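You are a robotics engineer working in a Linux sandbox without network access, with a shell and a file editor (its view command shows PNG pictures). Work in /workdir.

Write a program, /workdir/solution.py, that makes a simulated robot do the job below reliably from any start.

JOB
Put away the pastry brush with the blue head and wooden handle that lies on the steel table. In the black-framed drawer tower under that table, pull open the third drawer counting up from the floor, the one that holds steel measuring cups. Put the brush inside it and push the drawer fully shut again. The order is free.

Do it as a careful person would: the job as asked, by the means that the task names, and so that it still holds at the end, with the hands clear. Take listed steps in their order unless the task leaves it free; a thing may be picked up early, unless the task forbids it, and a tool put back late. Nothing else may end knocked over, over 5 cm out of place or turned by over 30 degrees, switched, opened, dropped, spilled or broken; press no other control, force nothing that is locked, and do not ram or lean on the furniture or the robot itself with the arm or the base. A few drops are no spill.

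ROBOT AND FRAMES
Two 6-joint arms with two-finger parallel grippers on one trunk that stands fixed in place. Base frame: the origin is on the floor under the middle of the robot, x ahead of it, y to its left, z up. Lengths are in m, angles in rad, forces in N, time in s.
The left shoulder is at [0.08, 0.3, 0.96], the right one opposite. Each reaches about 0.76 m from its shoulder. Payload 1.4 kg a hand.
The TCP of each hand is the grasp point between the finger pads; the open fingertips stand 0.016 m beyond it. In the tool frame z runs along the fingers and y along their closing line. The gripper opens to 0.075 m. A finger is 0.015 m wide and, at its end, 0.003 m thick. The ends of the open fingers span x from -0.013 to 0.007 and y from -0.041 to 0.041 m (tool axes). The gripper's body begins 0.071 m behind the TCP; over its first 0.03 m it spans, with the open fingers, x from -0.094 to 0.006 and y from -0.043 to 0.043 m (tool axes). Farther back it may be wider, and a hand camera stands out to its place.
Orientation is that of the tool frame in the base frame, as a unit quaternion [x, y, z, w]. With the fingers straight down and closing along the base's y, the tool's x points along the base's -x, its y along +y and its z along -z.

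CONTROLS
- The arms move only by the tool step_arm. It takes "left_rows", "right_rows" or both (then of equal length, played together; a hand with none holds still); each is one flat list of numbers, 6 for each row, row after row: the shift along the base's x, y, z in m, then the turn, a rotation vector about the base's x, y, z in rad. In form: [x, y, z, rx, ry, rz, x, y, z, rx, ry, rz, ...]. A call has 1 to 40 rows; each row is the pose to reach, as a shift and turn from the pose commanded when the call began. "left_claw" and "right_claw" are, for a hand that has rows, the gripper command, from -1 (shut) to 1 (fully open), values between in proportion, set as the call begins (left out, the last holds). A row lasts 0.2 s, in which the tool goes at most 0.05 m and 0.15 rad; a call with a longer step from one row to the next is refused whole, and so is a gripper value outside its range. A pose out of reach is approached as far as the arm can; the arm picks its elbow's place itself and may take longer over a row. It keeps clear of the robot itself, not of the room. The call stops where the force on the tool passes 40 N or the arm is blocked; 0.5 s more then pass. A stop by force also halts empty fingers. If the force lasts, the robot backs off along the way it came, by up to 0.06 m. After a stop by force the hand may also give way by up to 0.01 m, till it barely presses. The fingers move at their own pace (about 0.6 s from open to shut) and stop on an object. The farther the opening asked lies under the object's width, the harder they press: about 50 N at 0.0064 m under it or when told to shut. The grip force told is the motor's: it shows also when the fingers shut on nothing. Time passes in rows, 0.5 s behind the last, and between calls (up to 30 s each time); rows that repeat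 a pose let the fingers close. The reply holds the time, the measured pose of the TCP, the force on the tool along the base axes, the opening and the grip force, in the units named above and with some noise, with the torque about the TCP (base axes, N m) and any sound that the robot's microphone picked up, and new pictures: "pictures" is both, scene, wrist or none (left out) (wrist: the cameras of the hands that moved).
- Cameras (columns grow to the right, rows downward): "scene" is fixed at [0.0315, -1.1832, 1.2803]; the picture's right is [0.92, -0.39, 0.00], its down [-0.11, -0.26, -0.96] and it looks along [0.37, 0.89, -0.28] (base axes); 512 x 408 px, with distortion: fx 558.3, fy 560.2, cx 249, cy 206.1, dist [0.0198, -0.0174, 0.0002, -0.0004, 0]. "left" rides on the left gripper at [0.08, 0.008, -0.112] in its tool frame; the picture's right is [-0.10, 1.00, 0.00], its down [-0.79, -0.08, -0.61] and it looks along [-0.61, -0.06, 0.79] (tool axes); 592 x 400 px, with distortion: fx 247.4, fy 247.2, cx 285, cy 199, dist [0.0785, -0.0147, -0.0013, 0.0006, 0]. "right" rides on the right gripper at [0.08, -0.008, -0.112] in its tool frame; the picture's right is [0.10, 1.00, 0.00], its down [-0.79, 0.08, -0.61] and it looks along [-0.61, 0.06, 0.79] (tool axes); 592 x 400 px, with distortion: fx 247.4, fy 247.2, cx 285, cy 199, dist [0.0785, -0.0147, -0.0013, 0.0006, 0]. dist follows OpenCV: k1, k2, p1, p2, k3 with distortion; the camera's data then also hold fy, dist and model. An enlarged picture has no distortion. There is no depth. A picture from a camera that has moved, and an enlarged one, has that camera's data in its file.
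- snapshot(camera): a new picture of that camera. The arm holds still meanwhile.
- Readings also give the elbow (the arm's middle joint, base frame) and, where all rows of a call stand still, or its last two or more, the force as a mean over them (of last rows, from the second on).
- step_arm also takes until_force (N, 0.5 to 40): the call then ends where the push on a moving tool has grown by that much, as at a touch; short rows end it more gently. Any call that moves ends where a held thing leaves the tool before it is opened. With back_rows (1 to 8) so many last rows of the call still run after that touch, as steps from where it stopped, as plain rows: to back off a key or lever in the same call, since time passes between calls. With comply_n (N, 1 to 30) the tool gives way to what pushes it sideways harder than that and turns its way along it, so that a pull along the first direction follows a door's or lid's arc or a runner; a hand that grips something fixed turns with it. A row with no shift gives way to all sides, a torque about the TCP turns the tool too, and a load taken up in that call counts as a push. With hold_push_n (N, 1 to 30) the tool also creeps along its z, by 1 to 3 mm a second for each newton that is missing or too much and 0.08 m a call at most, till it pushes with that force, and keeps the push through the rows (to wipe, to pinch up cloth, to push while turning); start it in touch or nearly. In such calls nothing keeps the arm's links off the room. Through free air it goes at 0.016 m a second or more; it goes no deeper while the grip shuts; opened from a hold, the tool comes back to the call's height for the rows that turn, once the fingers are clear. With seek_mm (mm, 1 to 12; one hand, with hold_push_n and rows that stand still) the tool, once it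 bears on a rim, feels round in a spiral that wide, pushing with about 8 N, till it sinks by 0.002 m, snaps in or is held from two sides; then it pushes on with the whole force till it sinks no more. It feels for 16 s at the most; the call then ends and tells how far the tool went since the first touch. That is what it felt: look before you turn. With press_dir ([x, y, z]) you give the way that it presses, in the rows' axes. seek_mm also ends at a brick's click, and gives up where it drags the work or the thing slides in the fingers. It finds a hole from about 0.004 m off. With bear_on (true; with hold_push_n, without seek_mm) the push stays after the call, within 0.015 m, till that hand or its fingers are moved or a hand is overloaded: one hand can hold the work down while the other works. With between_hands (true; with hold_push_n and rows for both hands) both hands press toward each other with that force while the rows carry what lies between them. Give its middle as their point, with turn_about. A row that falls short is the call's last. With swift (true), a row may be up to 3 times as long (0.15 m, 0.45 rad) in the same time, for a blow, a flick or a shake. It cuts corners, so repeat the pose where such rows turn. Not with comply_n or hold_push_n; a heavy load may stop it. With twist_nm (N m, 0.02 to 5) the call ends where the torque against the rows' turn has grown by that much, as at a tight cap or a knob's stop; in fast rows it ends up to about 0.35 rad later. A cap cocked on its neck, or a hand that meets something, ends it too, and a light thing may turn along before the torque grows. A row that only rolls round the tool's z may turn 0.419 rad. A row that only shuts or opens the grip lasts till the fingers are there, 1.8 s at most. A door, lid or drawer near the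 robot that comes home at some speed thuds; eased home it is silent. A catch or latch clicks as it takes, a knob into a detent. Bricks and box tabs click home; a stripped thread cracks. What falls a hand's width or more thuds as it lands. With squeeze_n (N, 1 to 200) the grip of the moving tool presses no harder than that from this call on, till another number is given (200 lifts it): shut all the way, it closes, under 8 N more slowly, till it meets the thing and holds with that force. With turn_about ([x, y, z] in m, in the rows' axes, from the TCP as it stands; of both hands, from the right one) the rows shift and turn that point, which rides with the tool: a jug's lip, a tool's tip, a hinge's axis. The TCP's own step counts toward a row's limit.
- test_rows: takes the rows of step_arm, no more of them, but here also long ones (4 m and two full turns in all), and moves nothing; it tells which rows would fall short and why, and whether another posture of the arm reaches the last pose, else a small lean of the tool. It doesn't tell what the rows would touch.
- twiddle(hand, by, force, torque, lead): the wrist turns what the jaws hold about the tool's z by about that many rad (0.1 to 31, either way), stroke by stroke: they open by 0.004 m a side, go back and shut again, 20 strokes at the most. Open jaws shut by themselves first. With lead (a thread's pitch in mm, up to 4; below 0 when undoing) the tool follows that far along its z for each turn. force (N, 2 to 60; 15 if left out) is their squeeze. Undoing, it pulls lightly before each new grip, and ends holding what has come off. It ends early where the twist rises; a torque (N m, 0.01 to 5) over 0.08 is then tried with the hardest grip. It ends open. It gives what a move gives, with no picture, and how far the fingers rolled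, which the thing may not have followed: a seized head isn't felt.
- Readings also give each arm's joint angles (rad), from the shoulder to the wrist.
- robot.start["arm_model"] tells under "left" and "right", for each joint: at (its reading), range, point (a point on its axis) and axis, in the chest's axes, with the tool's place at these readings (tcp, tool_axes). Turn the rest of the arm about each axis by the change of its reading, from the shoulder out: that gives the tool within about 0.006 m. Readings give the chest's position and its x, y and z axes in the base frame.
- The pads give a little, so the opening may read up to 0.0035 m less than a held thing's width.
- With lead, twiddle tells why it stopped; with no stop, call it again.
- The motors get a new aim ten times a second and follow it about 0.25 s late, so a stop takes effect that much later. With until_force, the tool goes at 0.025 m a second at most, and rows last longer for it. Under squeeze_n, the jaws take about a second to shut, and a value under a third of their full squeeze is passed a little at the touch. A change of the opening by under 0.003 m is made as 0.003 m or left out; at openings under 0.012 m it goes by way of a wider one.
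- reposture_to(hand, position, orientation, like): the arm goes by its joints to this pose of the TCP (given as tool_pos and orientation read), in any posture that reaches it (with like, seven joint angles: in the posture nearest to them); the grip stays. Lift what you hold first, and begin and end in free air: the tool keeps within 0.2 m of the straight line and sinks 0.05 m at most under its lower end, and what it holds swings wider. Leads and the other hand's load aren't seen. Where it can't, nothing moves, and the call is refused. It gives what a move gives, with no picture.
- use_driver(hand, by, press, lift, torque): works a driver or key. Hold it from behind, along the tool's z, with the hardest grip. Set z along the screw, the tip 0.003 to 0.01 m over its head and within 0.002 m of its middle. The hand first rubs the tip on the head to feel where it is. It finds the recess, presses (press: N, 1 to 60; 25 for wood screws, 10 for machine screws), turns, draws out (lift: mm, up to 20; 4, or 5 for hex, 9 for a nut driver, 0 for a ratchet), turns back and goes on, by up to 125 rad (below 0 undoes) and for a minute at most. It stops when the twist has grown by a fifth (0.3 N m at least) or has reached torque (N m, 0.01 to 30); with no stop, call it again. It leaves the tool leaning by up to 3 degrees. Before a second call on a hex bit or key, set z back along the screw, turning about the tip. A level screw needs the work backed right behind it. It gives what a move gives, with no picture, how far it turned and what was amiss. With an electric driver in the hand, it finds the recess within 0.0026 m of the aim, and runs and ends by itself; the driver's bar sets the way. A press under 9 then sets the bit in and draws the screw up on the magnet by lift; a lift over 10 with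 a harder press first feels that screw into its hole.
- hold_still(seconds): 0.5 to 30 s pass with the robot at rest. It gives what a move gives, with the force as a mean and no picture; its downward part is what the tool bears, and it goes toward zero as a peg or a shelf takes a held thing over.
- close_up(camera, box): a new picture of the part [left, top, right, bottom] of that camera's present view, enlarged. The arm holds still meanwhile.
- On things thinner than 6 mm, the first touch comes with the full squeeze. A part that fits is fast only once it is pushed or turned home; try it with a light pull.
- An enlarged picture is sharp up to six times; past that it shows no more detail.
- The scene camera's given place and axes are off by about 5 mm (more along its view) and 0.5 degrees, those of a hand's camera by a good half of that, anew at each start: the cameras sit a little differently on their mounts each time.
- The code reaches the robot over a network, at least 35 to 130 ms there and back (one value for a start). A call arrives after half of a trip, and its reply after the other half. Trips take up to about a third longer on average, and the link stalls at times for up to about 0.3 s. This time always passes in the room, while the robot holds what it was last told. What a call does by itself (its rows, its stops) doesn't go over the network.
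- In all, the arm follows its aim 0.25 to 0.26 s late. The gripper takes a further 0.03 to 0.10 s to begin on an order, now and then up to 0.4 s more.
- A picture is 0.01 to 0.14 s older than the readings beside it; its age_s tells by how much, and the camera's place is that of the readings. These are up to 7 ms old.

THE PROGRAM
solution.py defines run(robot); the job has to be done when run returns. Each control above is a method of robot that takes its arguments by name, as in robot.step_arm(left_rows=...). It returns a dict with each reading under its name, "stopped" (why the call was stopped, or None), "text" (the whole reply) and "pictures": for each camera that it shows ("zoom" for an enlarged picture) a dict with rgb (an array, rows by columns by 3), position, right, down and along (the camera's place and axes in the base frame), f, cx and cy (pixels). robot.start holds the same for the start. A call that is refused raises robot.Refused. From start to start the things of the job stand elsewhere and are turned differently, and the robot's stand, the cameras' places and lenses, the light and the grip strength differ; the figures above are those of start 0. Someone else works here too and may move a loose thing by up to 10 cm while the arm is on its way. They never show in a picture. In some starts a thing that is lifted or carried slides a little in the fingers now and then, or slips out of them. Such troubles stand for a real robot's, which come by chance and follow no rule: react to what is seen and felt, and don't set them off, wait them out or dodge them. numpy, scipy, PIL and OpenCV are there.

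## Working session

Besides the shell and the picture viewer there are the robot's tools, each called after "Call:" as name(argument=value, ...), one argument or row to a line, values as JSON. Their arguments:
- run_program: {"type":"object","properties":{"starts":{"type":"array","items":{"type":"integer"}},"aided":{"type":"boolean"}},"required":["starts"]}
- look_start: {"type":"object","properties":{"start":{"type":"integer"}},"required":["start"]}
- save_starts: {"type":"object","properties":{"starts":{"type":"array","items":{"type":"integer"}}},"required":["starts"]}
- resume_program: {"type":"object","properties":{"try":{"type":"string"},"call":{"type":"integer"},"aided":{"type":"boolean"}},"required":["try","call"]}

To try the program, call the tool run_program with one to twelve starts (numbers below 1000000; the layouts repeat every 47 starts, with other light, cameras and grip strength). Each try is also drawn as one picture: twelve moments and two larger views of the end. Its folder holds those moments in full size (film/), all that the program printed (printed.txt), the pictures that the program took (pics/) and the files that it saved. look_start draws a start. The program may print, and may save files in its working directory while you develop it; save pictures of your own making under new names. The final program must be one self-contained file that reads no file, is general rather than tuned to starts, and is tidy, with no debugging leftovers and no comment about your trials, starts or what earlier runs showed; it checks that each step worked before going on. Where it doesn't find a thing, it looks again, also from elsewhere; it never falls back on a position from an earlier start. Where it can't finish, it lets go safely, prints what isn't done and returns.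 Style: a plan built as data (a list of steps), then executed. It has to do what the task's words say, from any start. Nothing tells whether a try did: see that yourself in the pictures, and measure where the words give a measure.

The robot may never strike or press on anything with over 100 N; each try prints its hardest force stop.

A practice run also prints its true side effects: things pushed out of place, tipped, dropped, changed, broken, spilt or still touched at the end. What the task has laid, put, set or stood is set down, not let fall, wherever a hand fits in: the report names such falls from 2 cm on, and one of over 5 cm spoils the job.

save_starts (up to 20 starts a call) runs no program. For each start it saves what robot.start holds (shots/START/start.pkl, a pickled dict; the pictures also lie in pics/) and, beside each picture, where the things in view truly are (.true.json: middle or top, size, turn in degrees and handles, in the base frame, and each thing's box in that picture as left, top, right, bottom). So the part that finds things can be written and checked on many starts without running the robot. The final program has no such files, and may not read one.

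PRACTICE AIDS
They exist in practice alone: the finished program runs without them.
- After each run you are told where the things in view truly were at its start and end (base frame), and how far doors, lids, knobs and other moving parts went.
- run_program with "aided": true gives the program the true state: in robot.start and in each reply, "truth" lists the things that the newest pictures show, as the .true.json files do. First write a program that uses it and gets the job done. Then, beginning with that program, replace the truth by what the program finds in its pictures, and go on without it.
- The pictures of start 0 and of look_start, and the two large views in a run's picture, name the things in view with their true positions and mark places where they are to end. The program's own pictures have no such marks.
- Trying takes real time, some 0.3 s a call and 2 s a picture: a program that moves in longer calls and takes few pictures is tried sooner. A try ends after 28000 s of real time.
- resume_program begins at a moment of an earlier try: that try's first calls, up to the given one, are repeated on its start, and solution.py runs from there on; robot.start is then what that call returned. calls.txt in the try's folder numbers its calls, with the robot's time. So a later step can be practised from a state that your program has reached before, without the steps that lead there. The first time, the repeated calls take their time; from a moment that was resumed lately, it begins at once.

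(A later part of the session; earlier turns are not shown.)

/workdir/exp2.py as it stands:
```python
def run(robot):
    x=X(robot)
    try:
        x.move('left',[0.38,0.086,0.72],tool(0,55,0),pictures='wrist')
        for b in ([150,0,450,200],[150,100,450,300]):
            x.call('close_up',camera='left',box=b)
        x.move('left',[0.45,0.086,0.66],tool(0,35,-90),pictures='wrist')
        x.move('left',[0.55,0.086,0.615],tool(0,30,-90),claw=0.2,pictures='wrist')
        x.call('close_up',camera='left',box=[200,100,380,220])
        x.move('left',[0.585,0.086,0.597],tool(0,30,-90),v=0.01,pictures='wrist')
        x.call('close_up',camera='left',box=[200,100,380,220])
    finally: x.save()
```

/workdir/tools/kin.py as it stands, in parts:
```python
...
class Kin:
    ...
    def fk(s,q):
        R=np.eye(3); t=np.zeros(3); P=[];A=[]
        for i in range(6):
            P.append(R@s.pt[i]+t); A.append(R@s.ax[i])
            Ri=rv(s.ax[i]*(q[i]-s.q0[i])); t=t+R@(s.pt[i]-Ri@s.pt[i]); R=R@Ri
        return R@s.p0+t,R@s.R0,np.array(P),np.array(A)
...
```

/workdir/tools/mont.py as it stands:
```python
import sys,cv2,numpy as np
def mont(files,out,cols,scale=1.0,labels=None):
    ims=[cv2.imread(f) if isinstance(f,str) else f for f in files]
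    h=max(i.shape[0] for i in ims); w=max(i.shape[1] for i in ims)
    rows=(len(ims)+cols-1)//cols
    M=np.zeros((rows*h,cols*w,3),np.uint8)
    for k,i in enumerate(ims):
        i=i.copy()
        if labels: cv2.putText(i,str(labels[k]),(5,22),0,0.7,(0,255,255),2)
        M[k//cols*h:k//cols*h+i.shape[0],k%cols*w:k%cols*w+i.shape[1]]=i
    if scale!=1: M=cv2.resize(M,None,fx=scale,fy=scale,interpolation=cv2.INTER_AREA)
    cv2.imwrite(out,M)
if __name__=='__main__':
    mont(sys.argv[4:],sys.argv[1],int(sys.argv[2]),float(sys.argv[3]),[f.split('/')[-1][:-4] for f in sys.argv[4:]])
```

View /workdir/view/a.png

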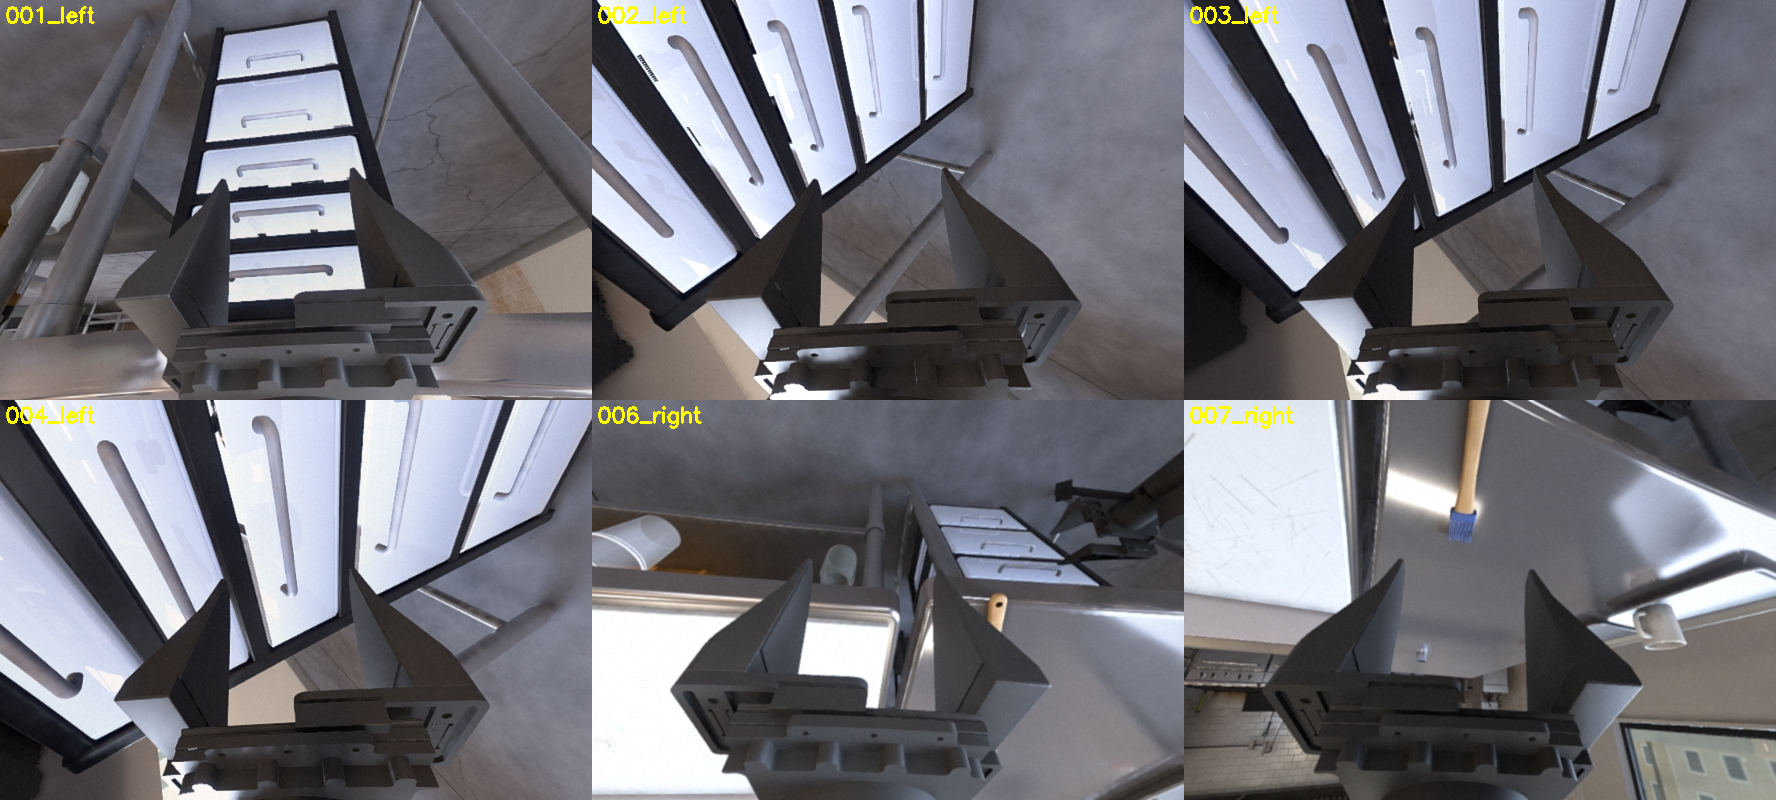

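```bash
cd /workdir/runs/004_start0/pics; python3 ../../../tools/mont.py ../../../view/a.png 3 1 001_left.png 002_zoom.png 003_zoom.png 006_left.png 008_left.png 009_zoom.png
```

```text
(no output)
```

View /workdir/view/a.png

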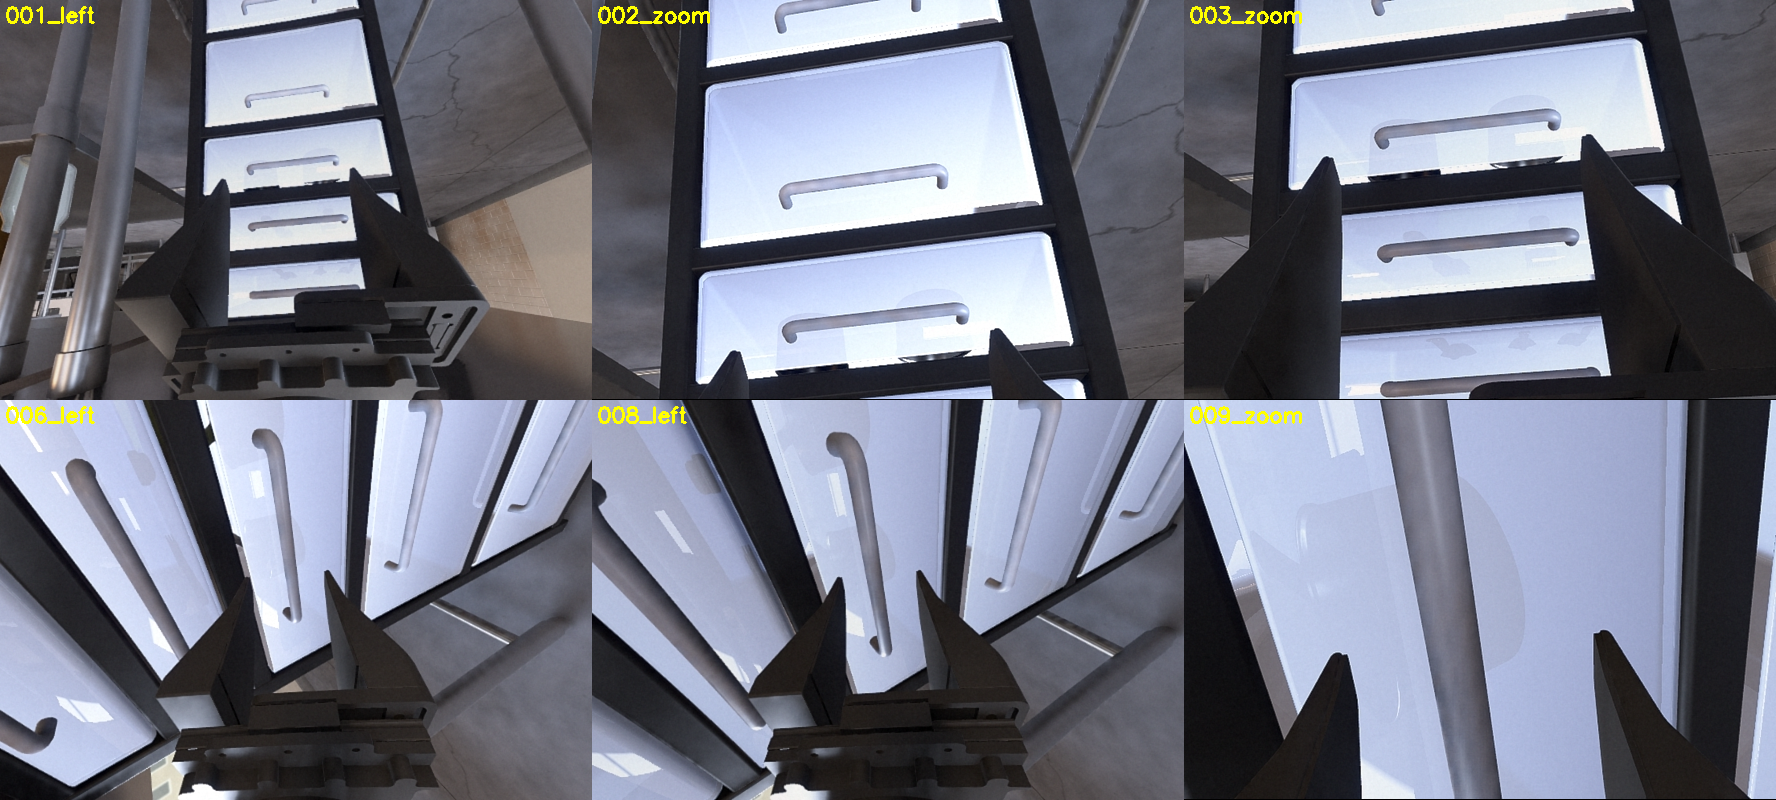

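```bash
cd /workdir; cat > tools/cam.py <<'E'
import numpy as np, cv2, pickle
from scipy.spatial.transform import Rotation as Rot
np.set_printoptions(precision=4,suppress=True,linewidth=170)
def rv(v): return Rot.from_rotvec(v).as_matrix()
def lg(R): return Rot.from_matrix(R).as_rotvec()
class Cam:
    def __init__(s,p):
        s.rgb=p['rgb']; s.c=np.array(p['position'],float)
        U,_,V=np.linalg.svd(np.c_[p['right'],p['down'],p['along']]); s.R=U@V
        s.f=np.array([p['f'],p.get('fy',p['f'])]); s.pp=np.array([p['cx'],p['cy']]); s.d=np.array(p.get('dist',np.zeros(5)),float)
    def proj(s,P,c=None,R=None):
        c=s.c if c is None else c; R=s.R if R is None else R
        Q=(np.asarray(P,float)-c)@R; z=np.maximum(Q[...,2],1e-4); x=Q[...,0]/z; y=Q[...,1]/z
        r2=np.minimum(x*x+y*y,3); k1,k2,p1,p2,k3=s.d; g=1+k1*r2+k2*r2*r2
        return np.stack([x*g+2*p1*x*y+p2*(r2+2*x*x),y*g+p1*(r2+2*y*y)+2*p2*x*y],-1)*s.f+s.pp
    def ray(s,uv,R=None):
        R=s.R if R is None else R
        K=np.array([[s.f[0],0,s.pp[0]],[0,s.f[1],s.pp[1]],[0,0,1]])
        n=cv2.undistortPointsIter(np.asarray(uv,float).reshape(-1,1,2),K,s.d,None,None,(3,30,1e-8)).reshape(-1,2)
        return np.c_[n,np.ones(len(n))]@R.T
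    def warp(s,P,**k):
        uv=s.proj(P,**k).astype(np.float32); return cv2.remap(s.rgb,uv[...,0],uv[...,1],cv2.INTER_CUBIC)
def load(run): return pickle.load(open(f'/workdir/runs/{run}/log.pkl','rb'))
E
python3 - <<'E'
import sys; sys.path.insert(0,'tools')
from cam import *
L3=load('003_start0');L4=load('004_start0')
ims=[]
for p in (L3[1][2]['pictures']['left'],L4[1][2]['pictures']['left'],L4[2][2]['pictures']['zoom'],L3[2][2]['pictures']['left']):
    c=Cam(p)
    Z,Y=np.meshgrid(np.arange(0.9,-0.05,-0.001),np.arange(0.286,-0.114,-0.001),indexing='ij')
    im=c.warp(np.stack([0*Y+0.63,Y,Z],-1))[...,::-1].copy()
    for z in np.arange(0,0.9,0.1): cv2.line(im,(0,int(900-z*1000)),(15,int(900-z*1000)),(0,0,255)); cv2.putText(im,'%.1f'%z,(16,int(904-z*1000)),0,0.4,(0,0,255))
    ims.append(im)
cv2.imwrite('view/a.png',np.hstack(ims))
E
```

```text
(no output)
```

View /workdir/view/a.png

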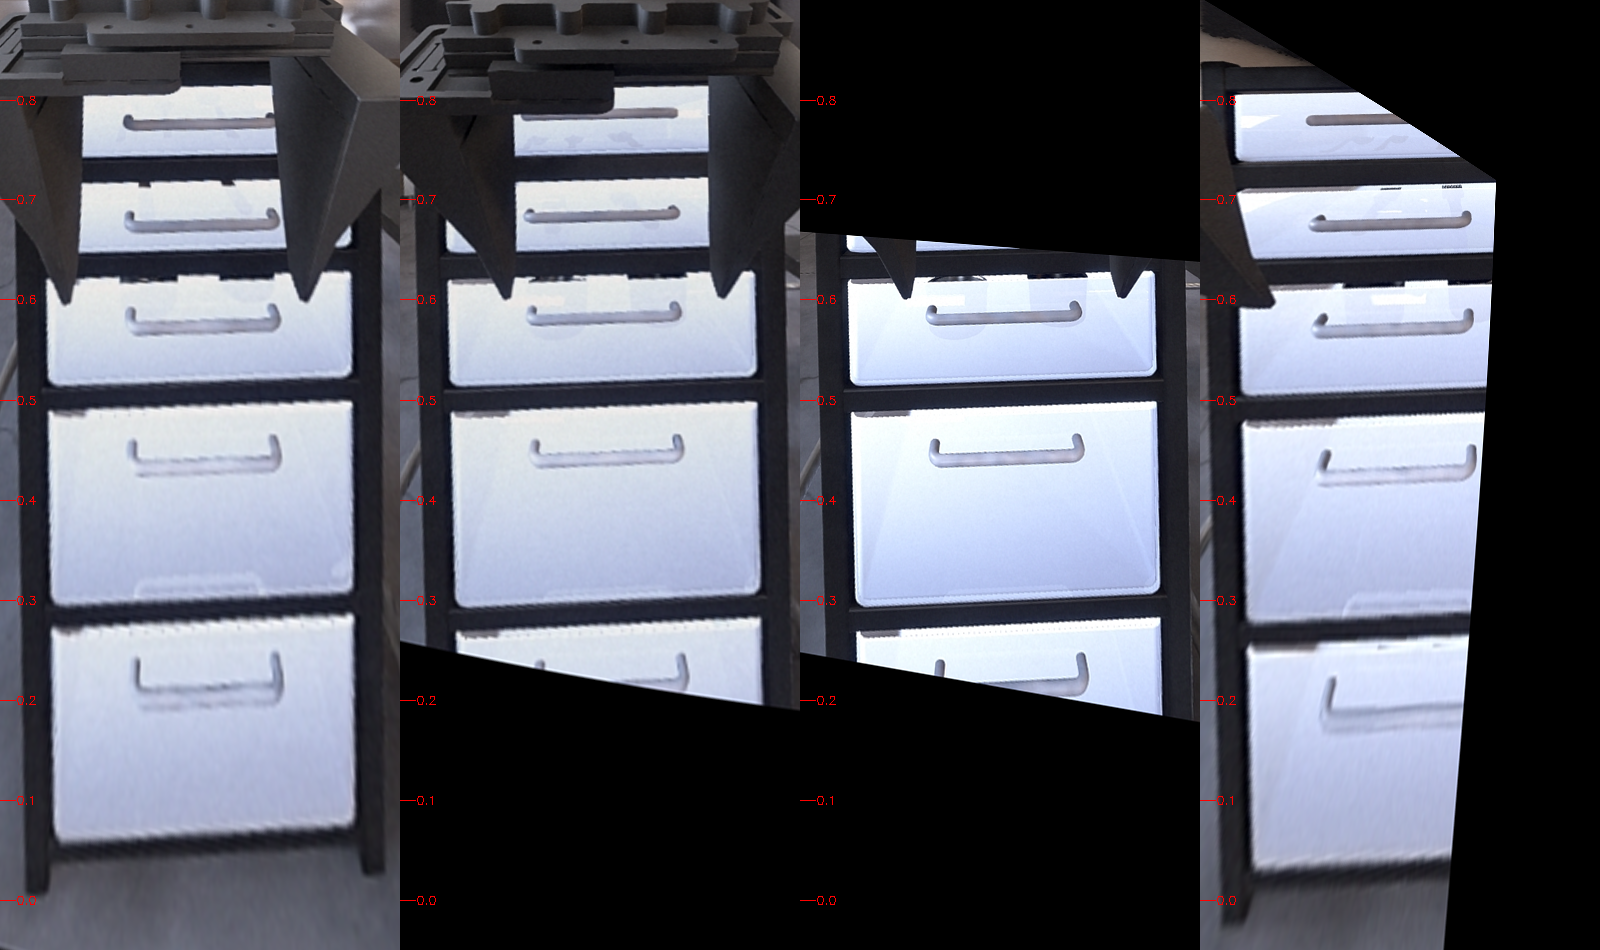

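```bash
cd /workdir; cat > tools/ba.py <<'E'
import sys; sys.path.insert(0,'tools')
from cam import *
from scipy.optimize import least_squares
from scipy.ndimage import map_coordinates
L3=load('003_start0');L4=load('004_start0')
pics=[]
for L in (L3,L4):
    for n,k,o in L[1:]:
        for nm,p in o.get('pictures',{}).items():
            if nm in('left','zoom'): pics.append((nm,p))
# zooms share the pose of the picture before
cams=[];grp=[];g=-1
for nm,p in pics:
    if nm=='left': g+=1
    cams.append(Cam(p)); grp.append(g)
G=g+1
# params: xf, hw, b[5], t[5], xt, rad, ycen fixed .086
m0=np.array([0.63,0.152,0.05,0.29,0.512,0.645,0.74,0.275,0.495,0.622,0.717,0.812,0.63,0.005,0.235])
def samples(m,c):
    xf,hw=m[:2];b=m[2:7];t=m[7:12];xt,rad,h1=m[12:15];P=[];N=[];K=[]
    for k in range(5):
        for y in np.linspace(-0.135,0.135,19):
            P.append([xf,.086+y,b[k]]);N.append([0,0,-1]);K.append(0)
            P.append([xt,.086+y,t[k]]);N.append([0,0,1]);K.append(1)
        for a in np.linspace(0.2,0.8,7):
            z=m0[2+k]+a*(m0[7+k]-m0[2+k])
            for s in(-1,1): P.append([xf,.086+s*hw,z]);N.append([0,s,0]);K.append(2)
        hz=[h1,0.458,0.59,0.685,0.78][k]
        if k==0: continue
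        d=np.array([0.599-c[0],0,hz-c[2]]); d/=np.linalg.norm(d); n=np.array([-d[2],0,d[0]])
        for y in np.linspace(-0.05,0.05,11):
            for s in(-1,1): P.append(np.array([0.599,.086+y,hz])+s*rad*n);N.append(-s*n);K.append(3)
    return np.array(P),np.array(N,float),np.array(K)
def pose(i,x):
    e=x[grp[i]]; return cams[i].c+e[:3],rv(e[3:])@cams[i].R
def measure(i,m,x,Ls):
    cam=cams[i];c,R=pose(i,x);P,N,K=samples(m,cam.c)
    uv=cam.proj(P,c,R); T=np.where((K==2)[:,None],[0,0,1],[0,1,0])
    t=cam.proj(P+1e-3*T,c,R)-uv; t/=np.linalg.norm(t,axis=1)[:,None]+1e-9; n=np.c_[-t[:,1],t[:,0]]
    n*=np.sign(np.sum(n*(cam.proj(P+1e-3*N,c,R)-uv),1))[:,None]
    g=cv2.GaussianBlur(cam.rgb.astype(np.float32).mean(2),(0,0),0.7)
    Lp=Ls*cam.f[0]/247
    s=np.arange(-Lp,Lp+.01,0.25); Q=uv[:,None]+s[None,:,None]*n[:,None]
    V=map_coordinates(g,[Q[...,1],Q[...,0]],order=1,cval=np.nan)
    D=np.nan_to_num(V[:,:-6]-V[:,6:]); j=D.argmax(1); best=D.max(1)
    ok=np.isfinite(V).all(1)&(best>np.where(K==3,15,40))&(((P-c)@R)[:,2]>0.03)&(j>0)&(j<D.shape[1]-1)
    return np.where(ok)[0],(uv+s[j+3][:,None]*n)[ok],n[ok]
x=np.zeros((G,6));m=m0.copy()
for it,Ls in enumerate([12,10,8,6,5,4,3,3,2.5,2.5]):
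    M=[measure(i,m,x,Ls) for i in range(len(cams))]
    def res(v):
        mm=v[:15];xx=v[15:].reshape(G,6);r=[]
        for i,(idx,q,n) in enumerate(M):
            c,R=pose(i,xx);P,_,_=samples(mm,cams[i].c)
            r.append(np.sum((cams[i].proj(P[idx],c,R)-q)*n,1)*np.sqrt(247/cams[i].f[0]))
        r.append((xx[:,:3]/0.02).ravel()); r.append((xx[:,3:]/0.2).ravel()); r.append((mm-m0)/(0.0003 if it<3 else 0.05))
        return np.concatenate(r)
    o=least_squares(res,np.r_[m,x.ravel()],loss='cauchy',f_scale=max(0.4,Ls/6),max_nfev=8,x_scale=0.01)
    m=o.x[:15];x=o.x[15:].reshape(G,6)
    print(Ls,m,np.median(np.abs(o.fun)))
print(np.c_[x[:,:3]*1000,np.degrees(x[:,3:])].round(1))
for i in range(len(cams)):
    if pics[i][0]=='left':
        cam=cams[i]; c,R=pose(i,x); tcp_c=np.array([[-0.1,1,0],[-.79,-.08,-.61],[-.61,-.06,.79]])@-np.array([0.08,0.008,-0.112])
        print('tcp err',((c+R@tcp_c)-(cam.c+cam.R@tcp_c))*1000)
ims=[]
for i in range(len(cams)):
    c,R=pose(i,x);im=cams[i].rgb[...,::-1].copy()
    for u in cams[i].proj(samples(m,cams[i].c)[0],c,R): 
        if np.abs(u).max()<2000: cv2.circle(im,(int(u[0]*16),int(u[1]*16)),16,(0,0,255),-1,cv2.LINE_AA,4)
    ims.append(im)
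from mont import mont
mont([ims[i] for i in (0,1,3,6,11,12)],'view/a.png',3)
pickle.dump([(pics[i][1],)+pose(i,x) for i in range(len(cams))],open('view/ba.pkl','wb'))
E
time python3 tools/ba.py
```

```text
12 [0.6242 0.1529 0.0494 0.2906 0.5129 0.646  0.7403 0.2717 0.4896 0.6174 0.7132 0.8067 0.622  0.005  0.235 ] 0.9449884646215958
10 [0.6243 0.1533 0.0489 0.2904 0.5136 0.6465 0.7408 0.2646 0.4868 0.6158 0.714  0.8084 0.6252 0.005  0.235 ] 0.23784564676339762
8 [0.6242 0.1533 0.0464 0.2901 0.5136 0.6465 0.7411 0.2638 0.4867 0.6156 0.714  0.8085 0.6255 0.005  0.235 ] 0.20426419815686805
6 [0.623  0.1529 0.0489 0.292  0.5145 0.6468 0.7415 0.2643 0.4869 0.6154 0.7142 0.8084 0.6252 0.005  0.235 ] 0.19489972927303012
5 [0.6231 0.153  0.0483 0.2919 0.5144 0.6468 0.7416 0.264  0.4867 0.6153 0.7144 0.8084 0.6254 0.005  0.235 ] 0.2025890525402759
4 [0.6231 0.153  0.0482 0.2918 0.5145 0.6469 0.7415 0.2638 0.4867 0.6151 0.7146 0.8085 0.6255 0.005  0.235 ] 0.18156800480971486
3 [0.6231 0.153  0.0481 0.2918 0.5145 0.6469 0.7416 0.2639 0.4867 0.615  0.7149 0.8084 0.6255 0.005  0.235 ] 0.139946051447195
3 [0.623  0.1529 0.0483 0.292  0.5146 0.6469 0.7416 0.2643 0.4869 0.6151 0.7149 0.8083 0.6253 0.005  0.235 ] 0.13128976889607463
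2.5 [0.6229 0.1529 0.0486 0.2922 0.5146 0.6469 0.7416 0.2646 0.487  0.6152 0.715  0.8082 0.6252 0.005  0.235 ] 0.1362094366678346
2.5 [0.6229 0.1529 0.0485 0.2921 0.5146 0.6469 0.7416 0.2644 0.487  0.6152 0.7149 0.8083 0.6252 0.005  0.235 ] 0.12928075802083472
[[-2.6  4.   0.3  0.7  0.7 -1.2]
 [-1.5  1.1 -1.8  1.2  0.2 -1.1]
 [-2.  -0.1 -2.5  1.5  0.2 -1.3]
 [-1.8 -0.1 -2.7  1.5  0.2 -1.2]
 [-2.6  6.4 -0.2  1.2  0.7 -1.1]
 [-1.3  0.4 -2.7  1.6  0.3 -1.1]
 [-1.9 -1.8 -3.1  1.5  0.2 -1.1]
 [-2.1 -1.8 -3.5  1.6  0.2 -1.1]]
tcp err [-3.6501  2.5641 -1.1027]
tcp err [-0.2433  1.2805 -0.4201]
tcp err [-0.4687 -0.8659 -0.9034]
tcp err [-0.3872 -0.94   -0.9323]
tcp err [-3.4065  4.8407 -2.1142]
tcp err [-0.0106  0.1056 -0.9491]
tcp err [-0.5786 -2.4158 -1.2335]
tcp err [-0.7288 -2.4237 -1.6138]
real	0m54.410s
user	1m0.634s
sys	0m0.188s
```

View /workdir/view/a.png

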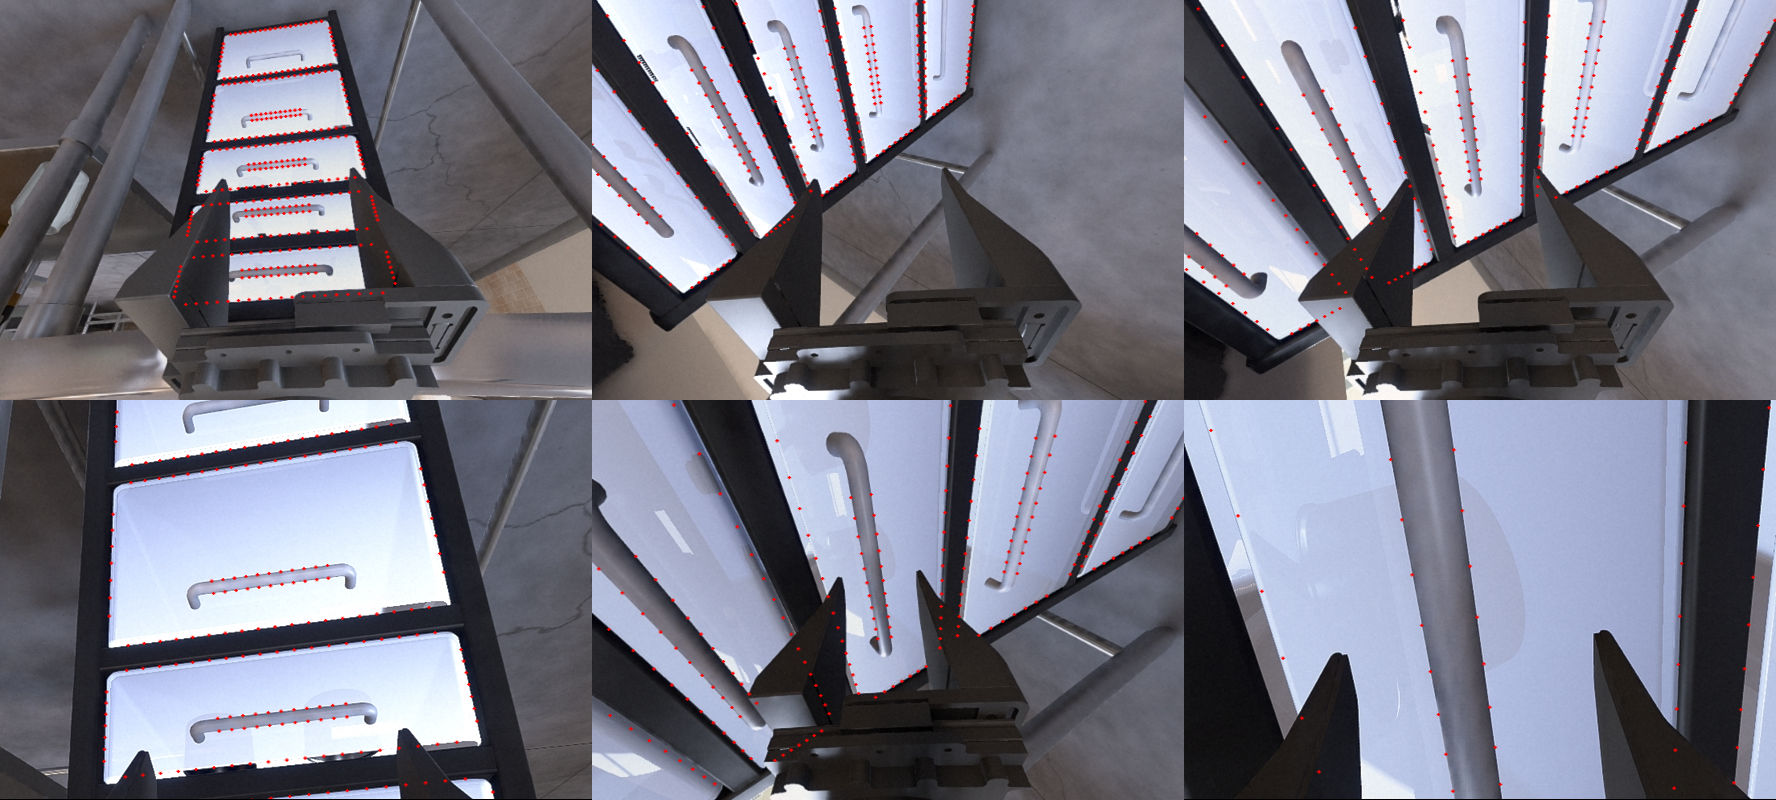

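```bash
cd /workdir; cat > tools/aik.py <<'E'
import numpy as np, pickle, json
from scipy.spatial.transform import Rotation as Rot
np.set_printoptions(precision=3,suppress=True,linewidth=170)
def rv(v): return Rot.from_rotvec(v).as_matrix()
def truth(s):
    T={}
    for c in ('scene','left','right'):
        for t in json.load(open(f'/workdir/shots/{s}/pics/000_{c}.true.json'))['things']: T[t['name']]=t
    return T
E
python3 - <<'E'
import sys; sys.path.insert(0,'tools')
from kin import *
np.set_printoptions(precision=4,suppress=True,linewidth=160)
d=pickle.load(open('shots/0/start.pkl','rb'))
for h in ('left','right'):
    K=Kin(d,h)
    for q in ([0,0,np.pi/2,0,np.pi/2,0],[0,0,0,0,np.pi/2,0]):
        p,R,P,A=K.fk(np.array(q)); print(h,q,p,'\n',R.T,'\n',np.c_[P,A])
from aik import truth
for s in range(37):
    b=truth(s)['pastry brush']; c=np.array(b['centre']); a=np.radians(b['yaw']); u=np.array([np.cos(a),np.sin(a)])
    o=[]
    for y in (0.3,-0.3):
        v=c[:2]-[0.06,y]; r=np.linalg.norm(v)
        o.append('r %.3f rel %4d ends(handle,head) %.3f %.3f'%(r,(np.degrees(a-np.arctan2(v[1],v[0]))+180)%360-180,np.linalg.norm(v-0.103*u),np.linalg.norm(v+0.103*u)))
    print(s,'L %.3f'%np.linalg.norm(c[:2]-[0.06,0.3]),' R',o[1])
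E
```

```text
left [0, 0, 1.5707963267948966, 0, 1.5707963267948966, 0] [0.5652 0.3001 1.24  ] 
 [[-0.  0. -1.]
 [ 0.  1.  0.]
 [ 1. -0. -0.]] 
 [[ 0.06    0.3001  0.9191  0.      0.     -1.    ]
 [ 0.08    0.3001  0.96   -0.      1.      0.    ]
 [ 0.08    0.3001  1.224  -0.      1.     -0.    ]
 [ 0.325   0.3     1.284  -0.      1.     -0.    ]
 [ 0.3989  0.3001  1.3235 -0.     -0.      1.    ]
 [ 0.4343  0.3001  1.284  -1.      0.      0.    ]]
left [0, 0, 0, 0, 1.5707963267948966, 0] [0.064  0.3001 1.7092] 
 [[ 1.      0.0001 -0.    ]
 [-0.0001  1.      0.0001]
 [ 0.     -0.0001  1.    ]] 
 [[ 0.06    0.3001  0.9191  0.      0.     -1.    ]
 [ 0.08    0.3001  0.96   -0.      1.      0.    ]
 [ 0.08    0.3001  1.224  -0.      1.     -0.    ]
 [ 0.02    0.3     1.469  -0.      1.      0.    ]
 [-0.0195  0.3     1.5429 -1.     -0.     -0.    ]
 [ 0.02    0.3001  1.5783 -0.      0.0001 -1.    ]]
right [0, 0, 1.5707963267948966, 0, 1.5707963267948966, 0] [ 0.5653 -0.3     1.24  ] 
 [[-0.0001 -0.     -1.    ]
 [ 0.0001  1.     -0.    ]
 [ 1.     -0.0001 -0.0001]] 
 [[ 0.06   -0.2999  0.9191  0.      0.      1.    ]
 [ 0.08   -0.2999  0.96    0.      1.      0.    ]
 [ 0.08   -0.2999  1.224   0.      1.      0.    ]
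 [ 0.325  -0.2998  1.284   0.      1.      0.    ]
 [ 0.3989 -0.2999  1.3235 -0.0001  0.     -1.    ]
 [ 0.4343 -0.3     1.2839  1.     -0.0001 -0.0001]]
right [0, 0, 0, 0, 1.5707963267948966, 0] [ 0.064  -0.2999  1.7093] 
 [[ 1.     -0.0001 -0.0001]
 [ 0.0001  1.      0.    ]
 [ 0.0001 -0.      1.    ]] 
 [[ 0.06   -0.2999  0.9191  0.      0.      1.    ]
 [ 0.08   -0.2999  0.96    0.      1.      0.    ]
 [ 0.08   -0.2999  1.224   0.      1.      0.    ]
 [ 0.02   -0.2998  1.469   0.      1.     -0.    ]
 [-0.0195 -0.2998  1.5429  1.     -0.     -0.0001]
 [ 0.0201 -0.2999  1.5783  0.0001 -0.      1.    ]]
0 L 0.677  R r 0.542 rel   -3 ends(handle,head) 0.439 0.645
1 L 0.773  R r 0.597 rel  -32 ends(handle,head) 0.513 0.686
2 L 0.806  R r 0.648 rel    5 ends(handle,head) 0.546 0.751
3 L 0.836  R r 0.716 rel  137 ends(handle,head) 0.795 0.644
4 L 0.804  R r 0.645 rel  -55 ends(handle,head) 0.593 0.708
5 L 0.778  R r 0.650 rel  166 ends(handle,head) 0.751 0.550
6 L 0.700  R r 0.530 rel -114 ends(handle,head) 0.581 0.496
7 L 0.731  R r 0.748 rel   85 ends(handle,head) 0.748 0.763
8 L 0.771  R r 0.632 rel  178 ends(handle,head) 0.735 0.529
9 L 0.717  R r 0.620 rel -143 ends(handle,head) 0.705 0.542
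10 L 0.759  R r 0.625 rel   15 ends(handle,head) 0.527 0.725
11 L 0.656  R r 0.569 rel  111 ends(handle,head) 0.613 0.540
12 L 0.628  R r 0.709 rel  146 ends(handle,head) 0.797 0.625
13 L 0.793  R r 0.631 rel  -34 ends(handle,head) 0.550 0.718
14 L 0.719  R r 0.568 rel   26 ends(handle,head) 0.478 0.661
15 L 0.714  R r 0.561 rel   60 ends(handle,head) 0.519 0.618
16 L 0.784  R r 0.623 rel  153 ends(handle,head) 0.717 0.533
17 L 0.737  R r 0.560 rel  -20 ends(handle,head) 0.464 0.657
18 L 0.650  R r 0.543 rel  165 ends(handle,head) 0.643 0.444
19 L 0.632  R r 0.649 rel  143 ends(handle,head) 0.735 0.570
20 L 0.681  R r 0.659 rel   15 ends(handle,head) 0.560 0.759
21 L 0.694  R r 0.589 rel  100 ends(handle,head) 0.616 0.579
22 L 0.759  R r 0.660 rel  -43 ends(handle,head) 0.589 0.738
23 L 0.652  R r 0.618 rel   14 ends(handle,head) 0.519 0.718
24 L 0.638  R r 0.556 rel    8 ends(handle,head) 0.454 0.658
25 L 1.040  R r 0.684 rel  -61 ends(handle,head) 0.641 0.740
26 L 0.761  R r 0.602 rel  -62 ends(handle,head) 0.562 0.656
27 L 0.716  R r 0.646 rel   99 ends(handle,head) 0.672 0.636
28 L 0.631  R r 0.635 rel  -24 ends(handle,head) 0.543 0.729
29 L 0.785  R r 0.681 rel  177 ends(handle,head) 0.784 0.578
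30 L 0.665  R r 0.657 rel -108 ends(handle,head) 0.697 0.633
31 L 0.760  R r 0.611 rel   50 ends(handle,head) 0.551 0.681
32 L 0.643  R r 0.591 rel   95 ends(handle,head) 0.609 0.591
33 L 0.783  R r 0.665 rel  -82 ends(handle,head) 0.660 0.686
34 L 0.776  R r 0.685 rel  113 ends(handle,head) 0.733 0.650
35 L 0.855  R r 0.760 rel -144 ends(handle,head) 0.845 0.679
36 L 0.658  R r 0.626 rel   38 ends(handle,head) 0.550 0.709
```

```bash
cd /workdir; cat >> tools/aik.py <<'E'
RNG=np.array([[-2.58,3.02],[-1.536,2.059],[0.035,3.054],[-1.536,1.536],[0.035,3.107],[-2.059,2.059]])
def ik(p,R,side):
    """side +1 left, -1 right. returns q (..,6), margin of reach, joints' places"""
    p=np.asarray(p,float); x=R[...,0]; z=R[...,2]
    W=p-0.1663*z-0.044*x-np.array([0.06,0.3*side,0.96])
    az=np.arctan2(W[...,1],W[...,0]); e=np.stack([np.cos(az),np.sin(az),0*az],-1); n=np.stack([-np.sin(az),np.cos(az),0*az],-1)
    zr=np.sum(z*e,-1); zn=np.sum(z*n,-1); pit=np.arctan2(-z[...,2],zr)
    r=np.hypot(W[...,0],W[...,1])-0.02-0.0739*np.cos(pit); h=W[...,2]+0.0739*np.sin(pit)
    D=np.hypot(r,h); a=0.264; b=np.hypot(0.245,0.06); off=np.arctan2(0.06,0.245)
    bend=np.arccos(np.clip((D*D-a*a-b*b)/(2*a*b),-1,1))
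    q2=np.arctan2(r,h)-np.arctan2(b*np.sin(bend),a+b*np.cos(bend)); q3=bend+off
    q4=pit+np.pi/2-q2-q3
    up=np.sin(pit)[...,None]*e+np.cos(pit)[...,None]*np.array([0,0,1.])
    q6=np.arctan2(np.sum(x*np.cross(z,-up),-1),np.sum(x*-up,-1))
    q=np.stack([-side*az,q2,q3,q4,np.pi/2+side*np.arcsin(np.clip(zn,-1,1)),-side*q6],-1)
    return q,a+b-D
def margin(p,R,side):
    q,m=ik(p,R,side)
    return np.minimum(np.minimum(q-RNG[:,0],RNG[:,1]-q).min(-1)/0.08,m/0.006)
def hand_pts(w):
    P=[]
    for s in(-1,1):
        P+=[[x,s*y,0.016] for x in(-0.008,0.007) for y in(w/2,w/2+0.003)]
        P+=[[-0.005,s*(w/2+0.034),-0.053],[-0.085,s*(w/2+0.01),-0.06],[-0.094,s*0.05,-0.071],[0.006,s*0.05,-0.071]]
    P+=[[0.08+a,b,-0.112+c] for a in(-0.018,0.018) for b in(-0.025,0.025) for c in(-0.018,0.018)]
    return np.array(P)
E
python3 - <<'E'
import sys; sys.path.insert(0,'tools')
from aik import *
from cam import load
L=load('003_start0')
for i,h,sd in((1,'left',1),(3,'left',1),(7,'right',-1),(4,'left',1)):
    o=L[i][2]; print(ik(o[h+'_tool_pos'],Rot.from_quat(o[h+'_orientation']).as_matrix(),sd),o[h+'_joint angles'])
from kin import Kin
K=Kin(L[0][2],'right'); q=np.array([0.3,1,1.2,0.3,1.9,0.7]); p,R,_,_=K.fk(q); print(ik(p,R,-1))
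HP=hand_pts(0.035)
print('rows r, cols rel yaw; entries beta/alpha')
for r in np.arange(0.48,0.77,0.02):
    out=[]
    for rel in range(0,91,15):
        best=None
        for be in range(0,60,3):
          al=np.radians(np.arange(-80,81,2)); cand=[]
          for sb in(1,-1):
            for fl in(0,180):
                R=Rot.from_euler('ZXY',np.c_[0*al+np.radians(rel+fl),0*al+np.radians(sb*be),al]).as_matrix()@np.diag([-1,1,-1.])
                hz=(R@HP.T)[:,2]; tip=np.r_[0:4,8:12]; low=hz[:,tip].min(1); rest=np.delete(hz,tip,1).min(1)
                p=np.c_[0*al+0.06+r,0*al-0.3,0.9-low]
                ok=(margin(p,R,-1)>=1)&(rest-low>0.012)
                cand+=list(np.degrees(al[ok]))
          if cand: best=(be,min(cand,key=abs)); break
        out.append('%2d/%3d'%(best[0],round(best[1])) if best else '  --  ')
    print('%.2f'%r,'  '.join(out))
E
```

```text
(array([0.5296, 0.4377, 2.0279, 0.3645, 1.733 , 0.5061]), np.float64(0.19272611842924509)) [0.531, 0.436, 0.0, 2.028, 0.363, 1.735, 0.506]
(array([ 0.6047,  1.2035,  2.2441, -1.1753,  2.0514,  1.9618]), np.float64(0.23799965518318195)) [0.604, 1.204, 0.0, 2.244, -1.178, 2.051, 1.962]
(array([0.3065, 0.6428, 0.5155, 1.4535, 1.5612, 0.0034]), np.float64(0.004880113496489646)) [0.305, 0.646, 0.0, 0.51, 1.457, 1.559, 0.002]
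(array([ 0.4941,  1.3957,  1.9195, -1.1791,  2.0051,  1.8316]), np.float64(0.17142368912408257)) [0.494, 1.395, 0.0, 1.92, -1.178, 2.005, 1.833]
(array([0.2999, 1.0003, 1.1996, 0.3002, 1.9   , 0.7   ]), np.float64(0.05824003703228081))
rows r, cols rel yaw; entries beta/alpha
0.48  0/-10   0/-10   0/ -8   0/-10   0/  8   0/  0   3/  0
0.50  0/-14   0/-14   0/-14   0/-16   0/  8   0/ 10   6/  0
0.52  0/-18   0/-18   0/-20   0/-22   0/ 10   0/ 26   9/  0
0.54  0/-22   0/-24   0/-24   0/-28   0/ 16   6/ 20  12/ -4
0.56  0/-28   0/-28   0/-30   0/-34   0/ 26  12/ 14  18/  0
0.58  0/-32   0/-32   0/-34   0/-40   0/ 36  15/-44  21/ -4
0.60  0/-36   0/-36   0/-40   3/-44   9/ 32  21/ 20  27/  0
0.62  0/-40   0/-42   0/-44   9/-44  15/ 32  27/  8  30/ -4
0.64 27/-44   6/-44  12/-44  18/-42  21/ 32  30/-40  36/  0
0.66   --    27/-44  21/-44  24/-44  30/ 22  36/-32  39/-10
0.68   --      --    36/-42  33/-42  36/ 22  42/-26  45/ -2
0.70   --      --    51/-40  42/-40  42/ 24  48/  4  51/  0
0.72   --      --      --    51/-40  51/ 16  54/  4  57/ -6
0.74   --      --      --      --      --      --      --  
0.76   --      --      --      --      --      --      --  
```

```bash
cd /workdir; cat > tools/pullplan.py <<'E'
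import sys; sys.path.insert(0,'tools')
from aik import *
def hR(yaw,sig,th,psi):
    th,psi=np.broadcast_arrays(np.radians(th),np.radians(psi)); sh=th.shape
    B=np.c_[[0,sig,0],[0,0,sig],[1,0,0]].astype(float)  # x=sig*left, y=sig*up, z=in
    R=Rot.from_euler('ZYZ',np.c_[np.full(th.size,yaw),th.ravel(),psi.ravel()]).as_matrix()@B
    return R.reshape(sh+(3,3))
if __name__=='__main__':
  seen=set()
  for s in range(37):
    d=truth(s)['third tower drawer']; H=np.array(d['handles'][0]); n=-np.array(d['axis']); n/=np.linalg.norm(n); yaw=np.arctan2(n[1],n[0]); l=np.array([-n[1],n[0],0])
    if tuple(H) in seen: continue
    seen.add(tuple(H)); print(s,H)
    for side in(1,-1):
      for sig in(-1,1):
        for v in (0,0.04*side if s!=25 else -0.05):
          out=[]
          for psi in range(-45,46,15):
            th=np.arange(0,91,5); R=hR(yaw,sig,th,psi)
            o=''
            for op in(0,0.14,0.27):
                ok=margin(H+v*l-op*n,R,side)>=1
                o+='%d-%d,'%(th[ok].min(),th[ok].max()) if ok.any() else 'x,'
            if o[0]!='x' and o[-2]!='x': out.append('%d:%s'%(psi,o))
          if out: print('   side',side,'sig',sig,'v',v,' '.join(out))
E
python3 tools/pullplan.py
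```

```text
0 [0.599 0.086 0.59 ]
   side 1 sig -1 v 0 -45:20-65,30-90,60-90, -30:10-75,35-90,60-90,
   side 1 sig -1 v 0.04 -45:20-65,30-90,55-90, -30:10-75,35-90,60-90, -15:10-80,35-90,55-90,
   side 1 sig 1 v 0 -45:10-80,40-90,65-90, -30:10-75,35-90,55-90, -15:10-70,30-90,35-90, 0:10-65,15-90,15-90, 15:20-45,5-85,5-90,
   side 1 sig 1 v 0.04 -45:10-80,40-90,65-90, -30:10-80,40-90,60-90, -15:10-75,35-90,45-90, 0:10-70,20-90,25-90, 15:15-55,10-90,10-90,
   side -1 sig -1 v 0 30:25-45,10-90,20-90, 45:25-55,15-90,35-90,
   side -1 sig -1 v -0.04 15:25-45,10-85,10-90, 30:20-60,15-90,30-90, 45:20-65,25-90,45-90,
   side -1 sig 1 v 0 0:25-25,5-15,5-5,
1 [0.649 0.036 0.59 ]
   side 1 sig -1 v 0 -30:25-50,20-90,45-50,
   side 1 sig -1 v 0.04 -30:20-55,25-90,50-90, -15:15-60,25-90,45-45,
   side 1 sig 1 v 0 -45:20-60,30-90,50-90, -30:20-55,20-90,40-90, -15:20-45,15-90,25-90,
   side 1 sig 1 v 0.04 -45:15-60,30-90,55-90, -30:15-60,25-90,45-90, -15:15-55,20-90,35-90, 0:25-40,10-85,20-90,
   side -1 sig -1 v 0 45:35-35,15-90,40-90,
   side -1 sig -1 v -0.04 15:30-30,10-85,20-90, 30:20-50,15-90,35-90, 45:25-50,25-90,50-90,
2 [ 0.599 -0.014  0.59 ]
   side 1 sig 1 v 0 -45:15-70,30-90,55-90, -30:15-65,20-90,35-90, -15:20-55,10-90,15-90,
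   side 1 sig 1 v 0.04 -45:10-75,35-90,60-90, -30:10-70,30-90,45-90, -15:15-65,20-90,25-90, 0:20-50,5-90,10-90,
   side -1 sig -1 v 0 0:20-45,5-85,10-90, 15:15-60,15-90,20-90, 30:10-70,25-90,40-90, 45:15-75,35-90,60-90,
   side -1 sig -1 v -0.04 0:15-55,10-90,15-90, 15:10-70,25-90,30-90, 30:10-75,35-90,50-90, 45:10-75,40-90,60-90,
3 [ 0.599 -0.114  0.59 ]
   side 1 sig 1 v 0.04 -45:20-60,20-90,40-90, -30:25-50,10-90,20-90,
   side -1 sig -1 v 0 -15:15-50,10-90,10-90, 0:10-65,20-90,25-90, 15:10-75,30-90,45-90, 30:10-80,40-90,60-90, 45:10-80,40-90,65-90,
   side -1 sig -1 v -0.04 -30:25-30,5-85,10-90, -15:15-60,15-90,10-90, 0:10-70,25-90,30-90, 15:10-80,35-90,50-90, 30:15-80,40-90,60-90, 45:10-80,40-90,65-90,
   side -1 sig 1 v 0 15:10-80,35-90,55-90, 30:10-75,35-90,60-90, 45:20-65,30-90,55-90,
   side -1 sig 1 v -0.04 -45:10-10,x,5-5, 0:10-80,35-90,80-90, 15:10-80,40-90,60-90, 30:10-75,35-90,55-90, 45:20-65,30-90,50-90,
5 [0.599 0.036 0.59 ]
   side 1 sig -1 v 0.04 -45:20-65,30-90,60-90, -30:10-75,35-90,55-60,
   side 1 sig 1 v 0 -45:10-75,40-90,60-90, -30:10-70,30-90,45-90, -15:10-65,20-90,25-90, 0:15-50,10-90,10-90,
   side 1 sig 1 v 0.04 -45:10-80,40-90,65-90, -30:10-75,35-90,55-90, -15:10-70,25-90,35-90, 0:15-60,15-90,15-90, 15:20-40,5-85,5-90,
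   side -1 sig -1 v 0 15:20-50,5-90,15-90, 30:15-60,20-90,30-90, 45:15-65,30-90,50-90,
   side -1 sig -1 v -0.04 0:25-40,5-85,10-90, 15:15-60,15-90,20-90, 30:15-70,25-90,40-90, 45:15-75,35-90,55-90,
12 [0.599 0.136 0.59 ]
   side 1 sig -1 v 0 -45:20-65,30-90,55-90, -30:10-75,35-90,60-90, -15:10-80,35-90,55-90,
   side 1 sig -1 v 0.04 -45:20-65,25-90,45-90, -30:10-75,35-90,55-90, -15:10-80,40-90,60-90, 0:15-80,35-90,55-90, 45:10-15,x,5-5,
   side 1 sig 1 v 0 -45:10-80,40-90,65-90, -30:15-80,40-90,60-90, -15:10-75,35-90,50-90, 0:10-70,25-90,25-90, 15:15-55,10-90,10-90,
   side 1 sig 1 v 0.04 -45:10-80,40-90,60-90, -30:15-80,40-90,60-90, -15:15-80,35-90,55-90, 0:10-75,30-90,35-90, 15:10-65,15-90,15-90, 30:20-40,5-90,10-90,
   side -1 sig -1 v -0.04 30:30-35,10-90,15-90, 45:25-50,15-90,35-90,
13 [0.649 0.086 0.59 ]
   side 1 sig -1 v 0 -30:20-55,25-90,50-90, -15:15-60,25-90,45-90,
   side 1 sig -1 v 0.04 -30:20-55,25-90,50-90, -15:15-65,30-90,50-90, 0:10-65,25-90,85-90,
   side 1 sig 1 v 0 -45:15-65,30-90,55-90, -30:15-60,30-90,50-90, -15:15-55,20-90,35-90, 0:20-45,10-85,20-90,
   side 1 sig 1 v 0.04 -45:15-65,35-90,55-90, -30:10-65,30-90,50-90, -15:15-60,25-90,40-90, 0:15-55,15-90,25-90,
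20 [0.699 0.086 0.59 ]
   side 1 sig -1 v 0 0:25-35,15-85,30-35,
   side 1 sig -1 v 0.04 -15:25-40,20-90,40-90, 0:20-45,20-85,35-90,
   side 1 sig 1 v 0 -30:25-40,20-85,40-90,
   side 1 sig 1 v 0.04 -45:25-40,20-90,45-90, -30:20-45,20-90,45-90, -15:25-40,15-85,35-90,
25 [ 0.767 -0.221  0.59 ]
   side -1 sig -1 v -0.05 45:35-45,15-90,10-90,
   side -1 sig 1 v -0.05 30:30-30,10-20,10-15,
26 [ 0.649 -0.064  0.59 ]
   side 1 sig 1 v 0.04 -45:30-45,20-90,45-90, -30:30-40,10-90,30-90,
   side -1 sig -1 v 0 0:25-35,5-85,15-90, 15:15-55,20-90,30-90, 30:15-60,25-90,45-90, 45:15-60,30-90,55-90,
   side -1 sig -1 v -0.04 0:20-50,15-90,20-90, 15:15-60,25-90,40-90, 30:15-65,30-90,50-90, 45:15-65,30-90,55-90,
   side -1 sig 1 v 0 30:25-50,25-90,50-90,
   side -1 sig 1 v -0.04 15:15-60,30-90,45-90, 30:20-55,25-90,50-90,
```

```bash
cd /workdir; python3 - <<'E'
import sys; sys.path.insert(0,'tools')
from cam import *
def C(s,c='scene'): return Cam(pickle.load(open(f'shots/{s}/start.pkl','rb'))['pictures'][c])
def tri(obs):
    A=np.zeros((3,3));b=np.zeros(3)
    for s,uv in obs:
        c=C(s);d=c.ray([uv])[0];d/=np.linalg.norm(d);M=np.eye(3)-np.outer(d,d);A+=M;b+=M@c.c
    return np.linalg.solve(A,b)
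print('front right top',tri([(0,(135,347)),(26,(133/.9,(1030-734)/.9)),(3,((915-819)/.8,213/.8))]))
print('front right bottom',tri([(0,(135,376)),(26,(133/.9,(1048-734)/.9)),(3,((915-819)/.8,246/.8))]))
c=C(0)
for uv,z in (((135,347),0.87),):
    d=c.ray([uv])[0]; print(c.c+d*(z-c.c[2])/d[2])
# top view of the table from several scene cams
ims=[]
for s in (2,7,25,10):
    c=C(s); import json
    from aik import truth
    dr=truth(s)['third tower drawer']; H=np.array(dr['handles'][0]); n=-np.array(dr['axis']); n/=np.linalg.norm(n); l=np.array([-n[1],n[0],0])
    U,V=np.meshgrid(np.arange(0.6,-0.3,-0.0015),np.arange(0.6,-0.6,-0.0015),indexing='ij')
    P=H*[1,1,0]+U[...,None]*n+V[...,None]*l+[0,0,0.9]
    im=c.warp(P)[...,::-1].copy()
    for u in np.arange(-0.2,0.6,0.1):
        for v in np.arange(-0.5,0.6,0.1): cv2.circle(im,(int((0.6-v)/.0015),int((0.6-u)/.0015)),4 if abs(u)+abs(v)<1e-6 else 2,(0,0,255),-1)
    ims.append(im)
from mont import mont
mont(ims,'view/a.png',2,0.9)
E
```

```text
front right top [ 0.1555 -0.4565  0.8654]
front right bottom [ 0.1545 -0.4472  0.8046]
[ 0.155  -0.4708  0.87  ]
```

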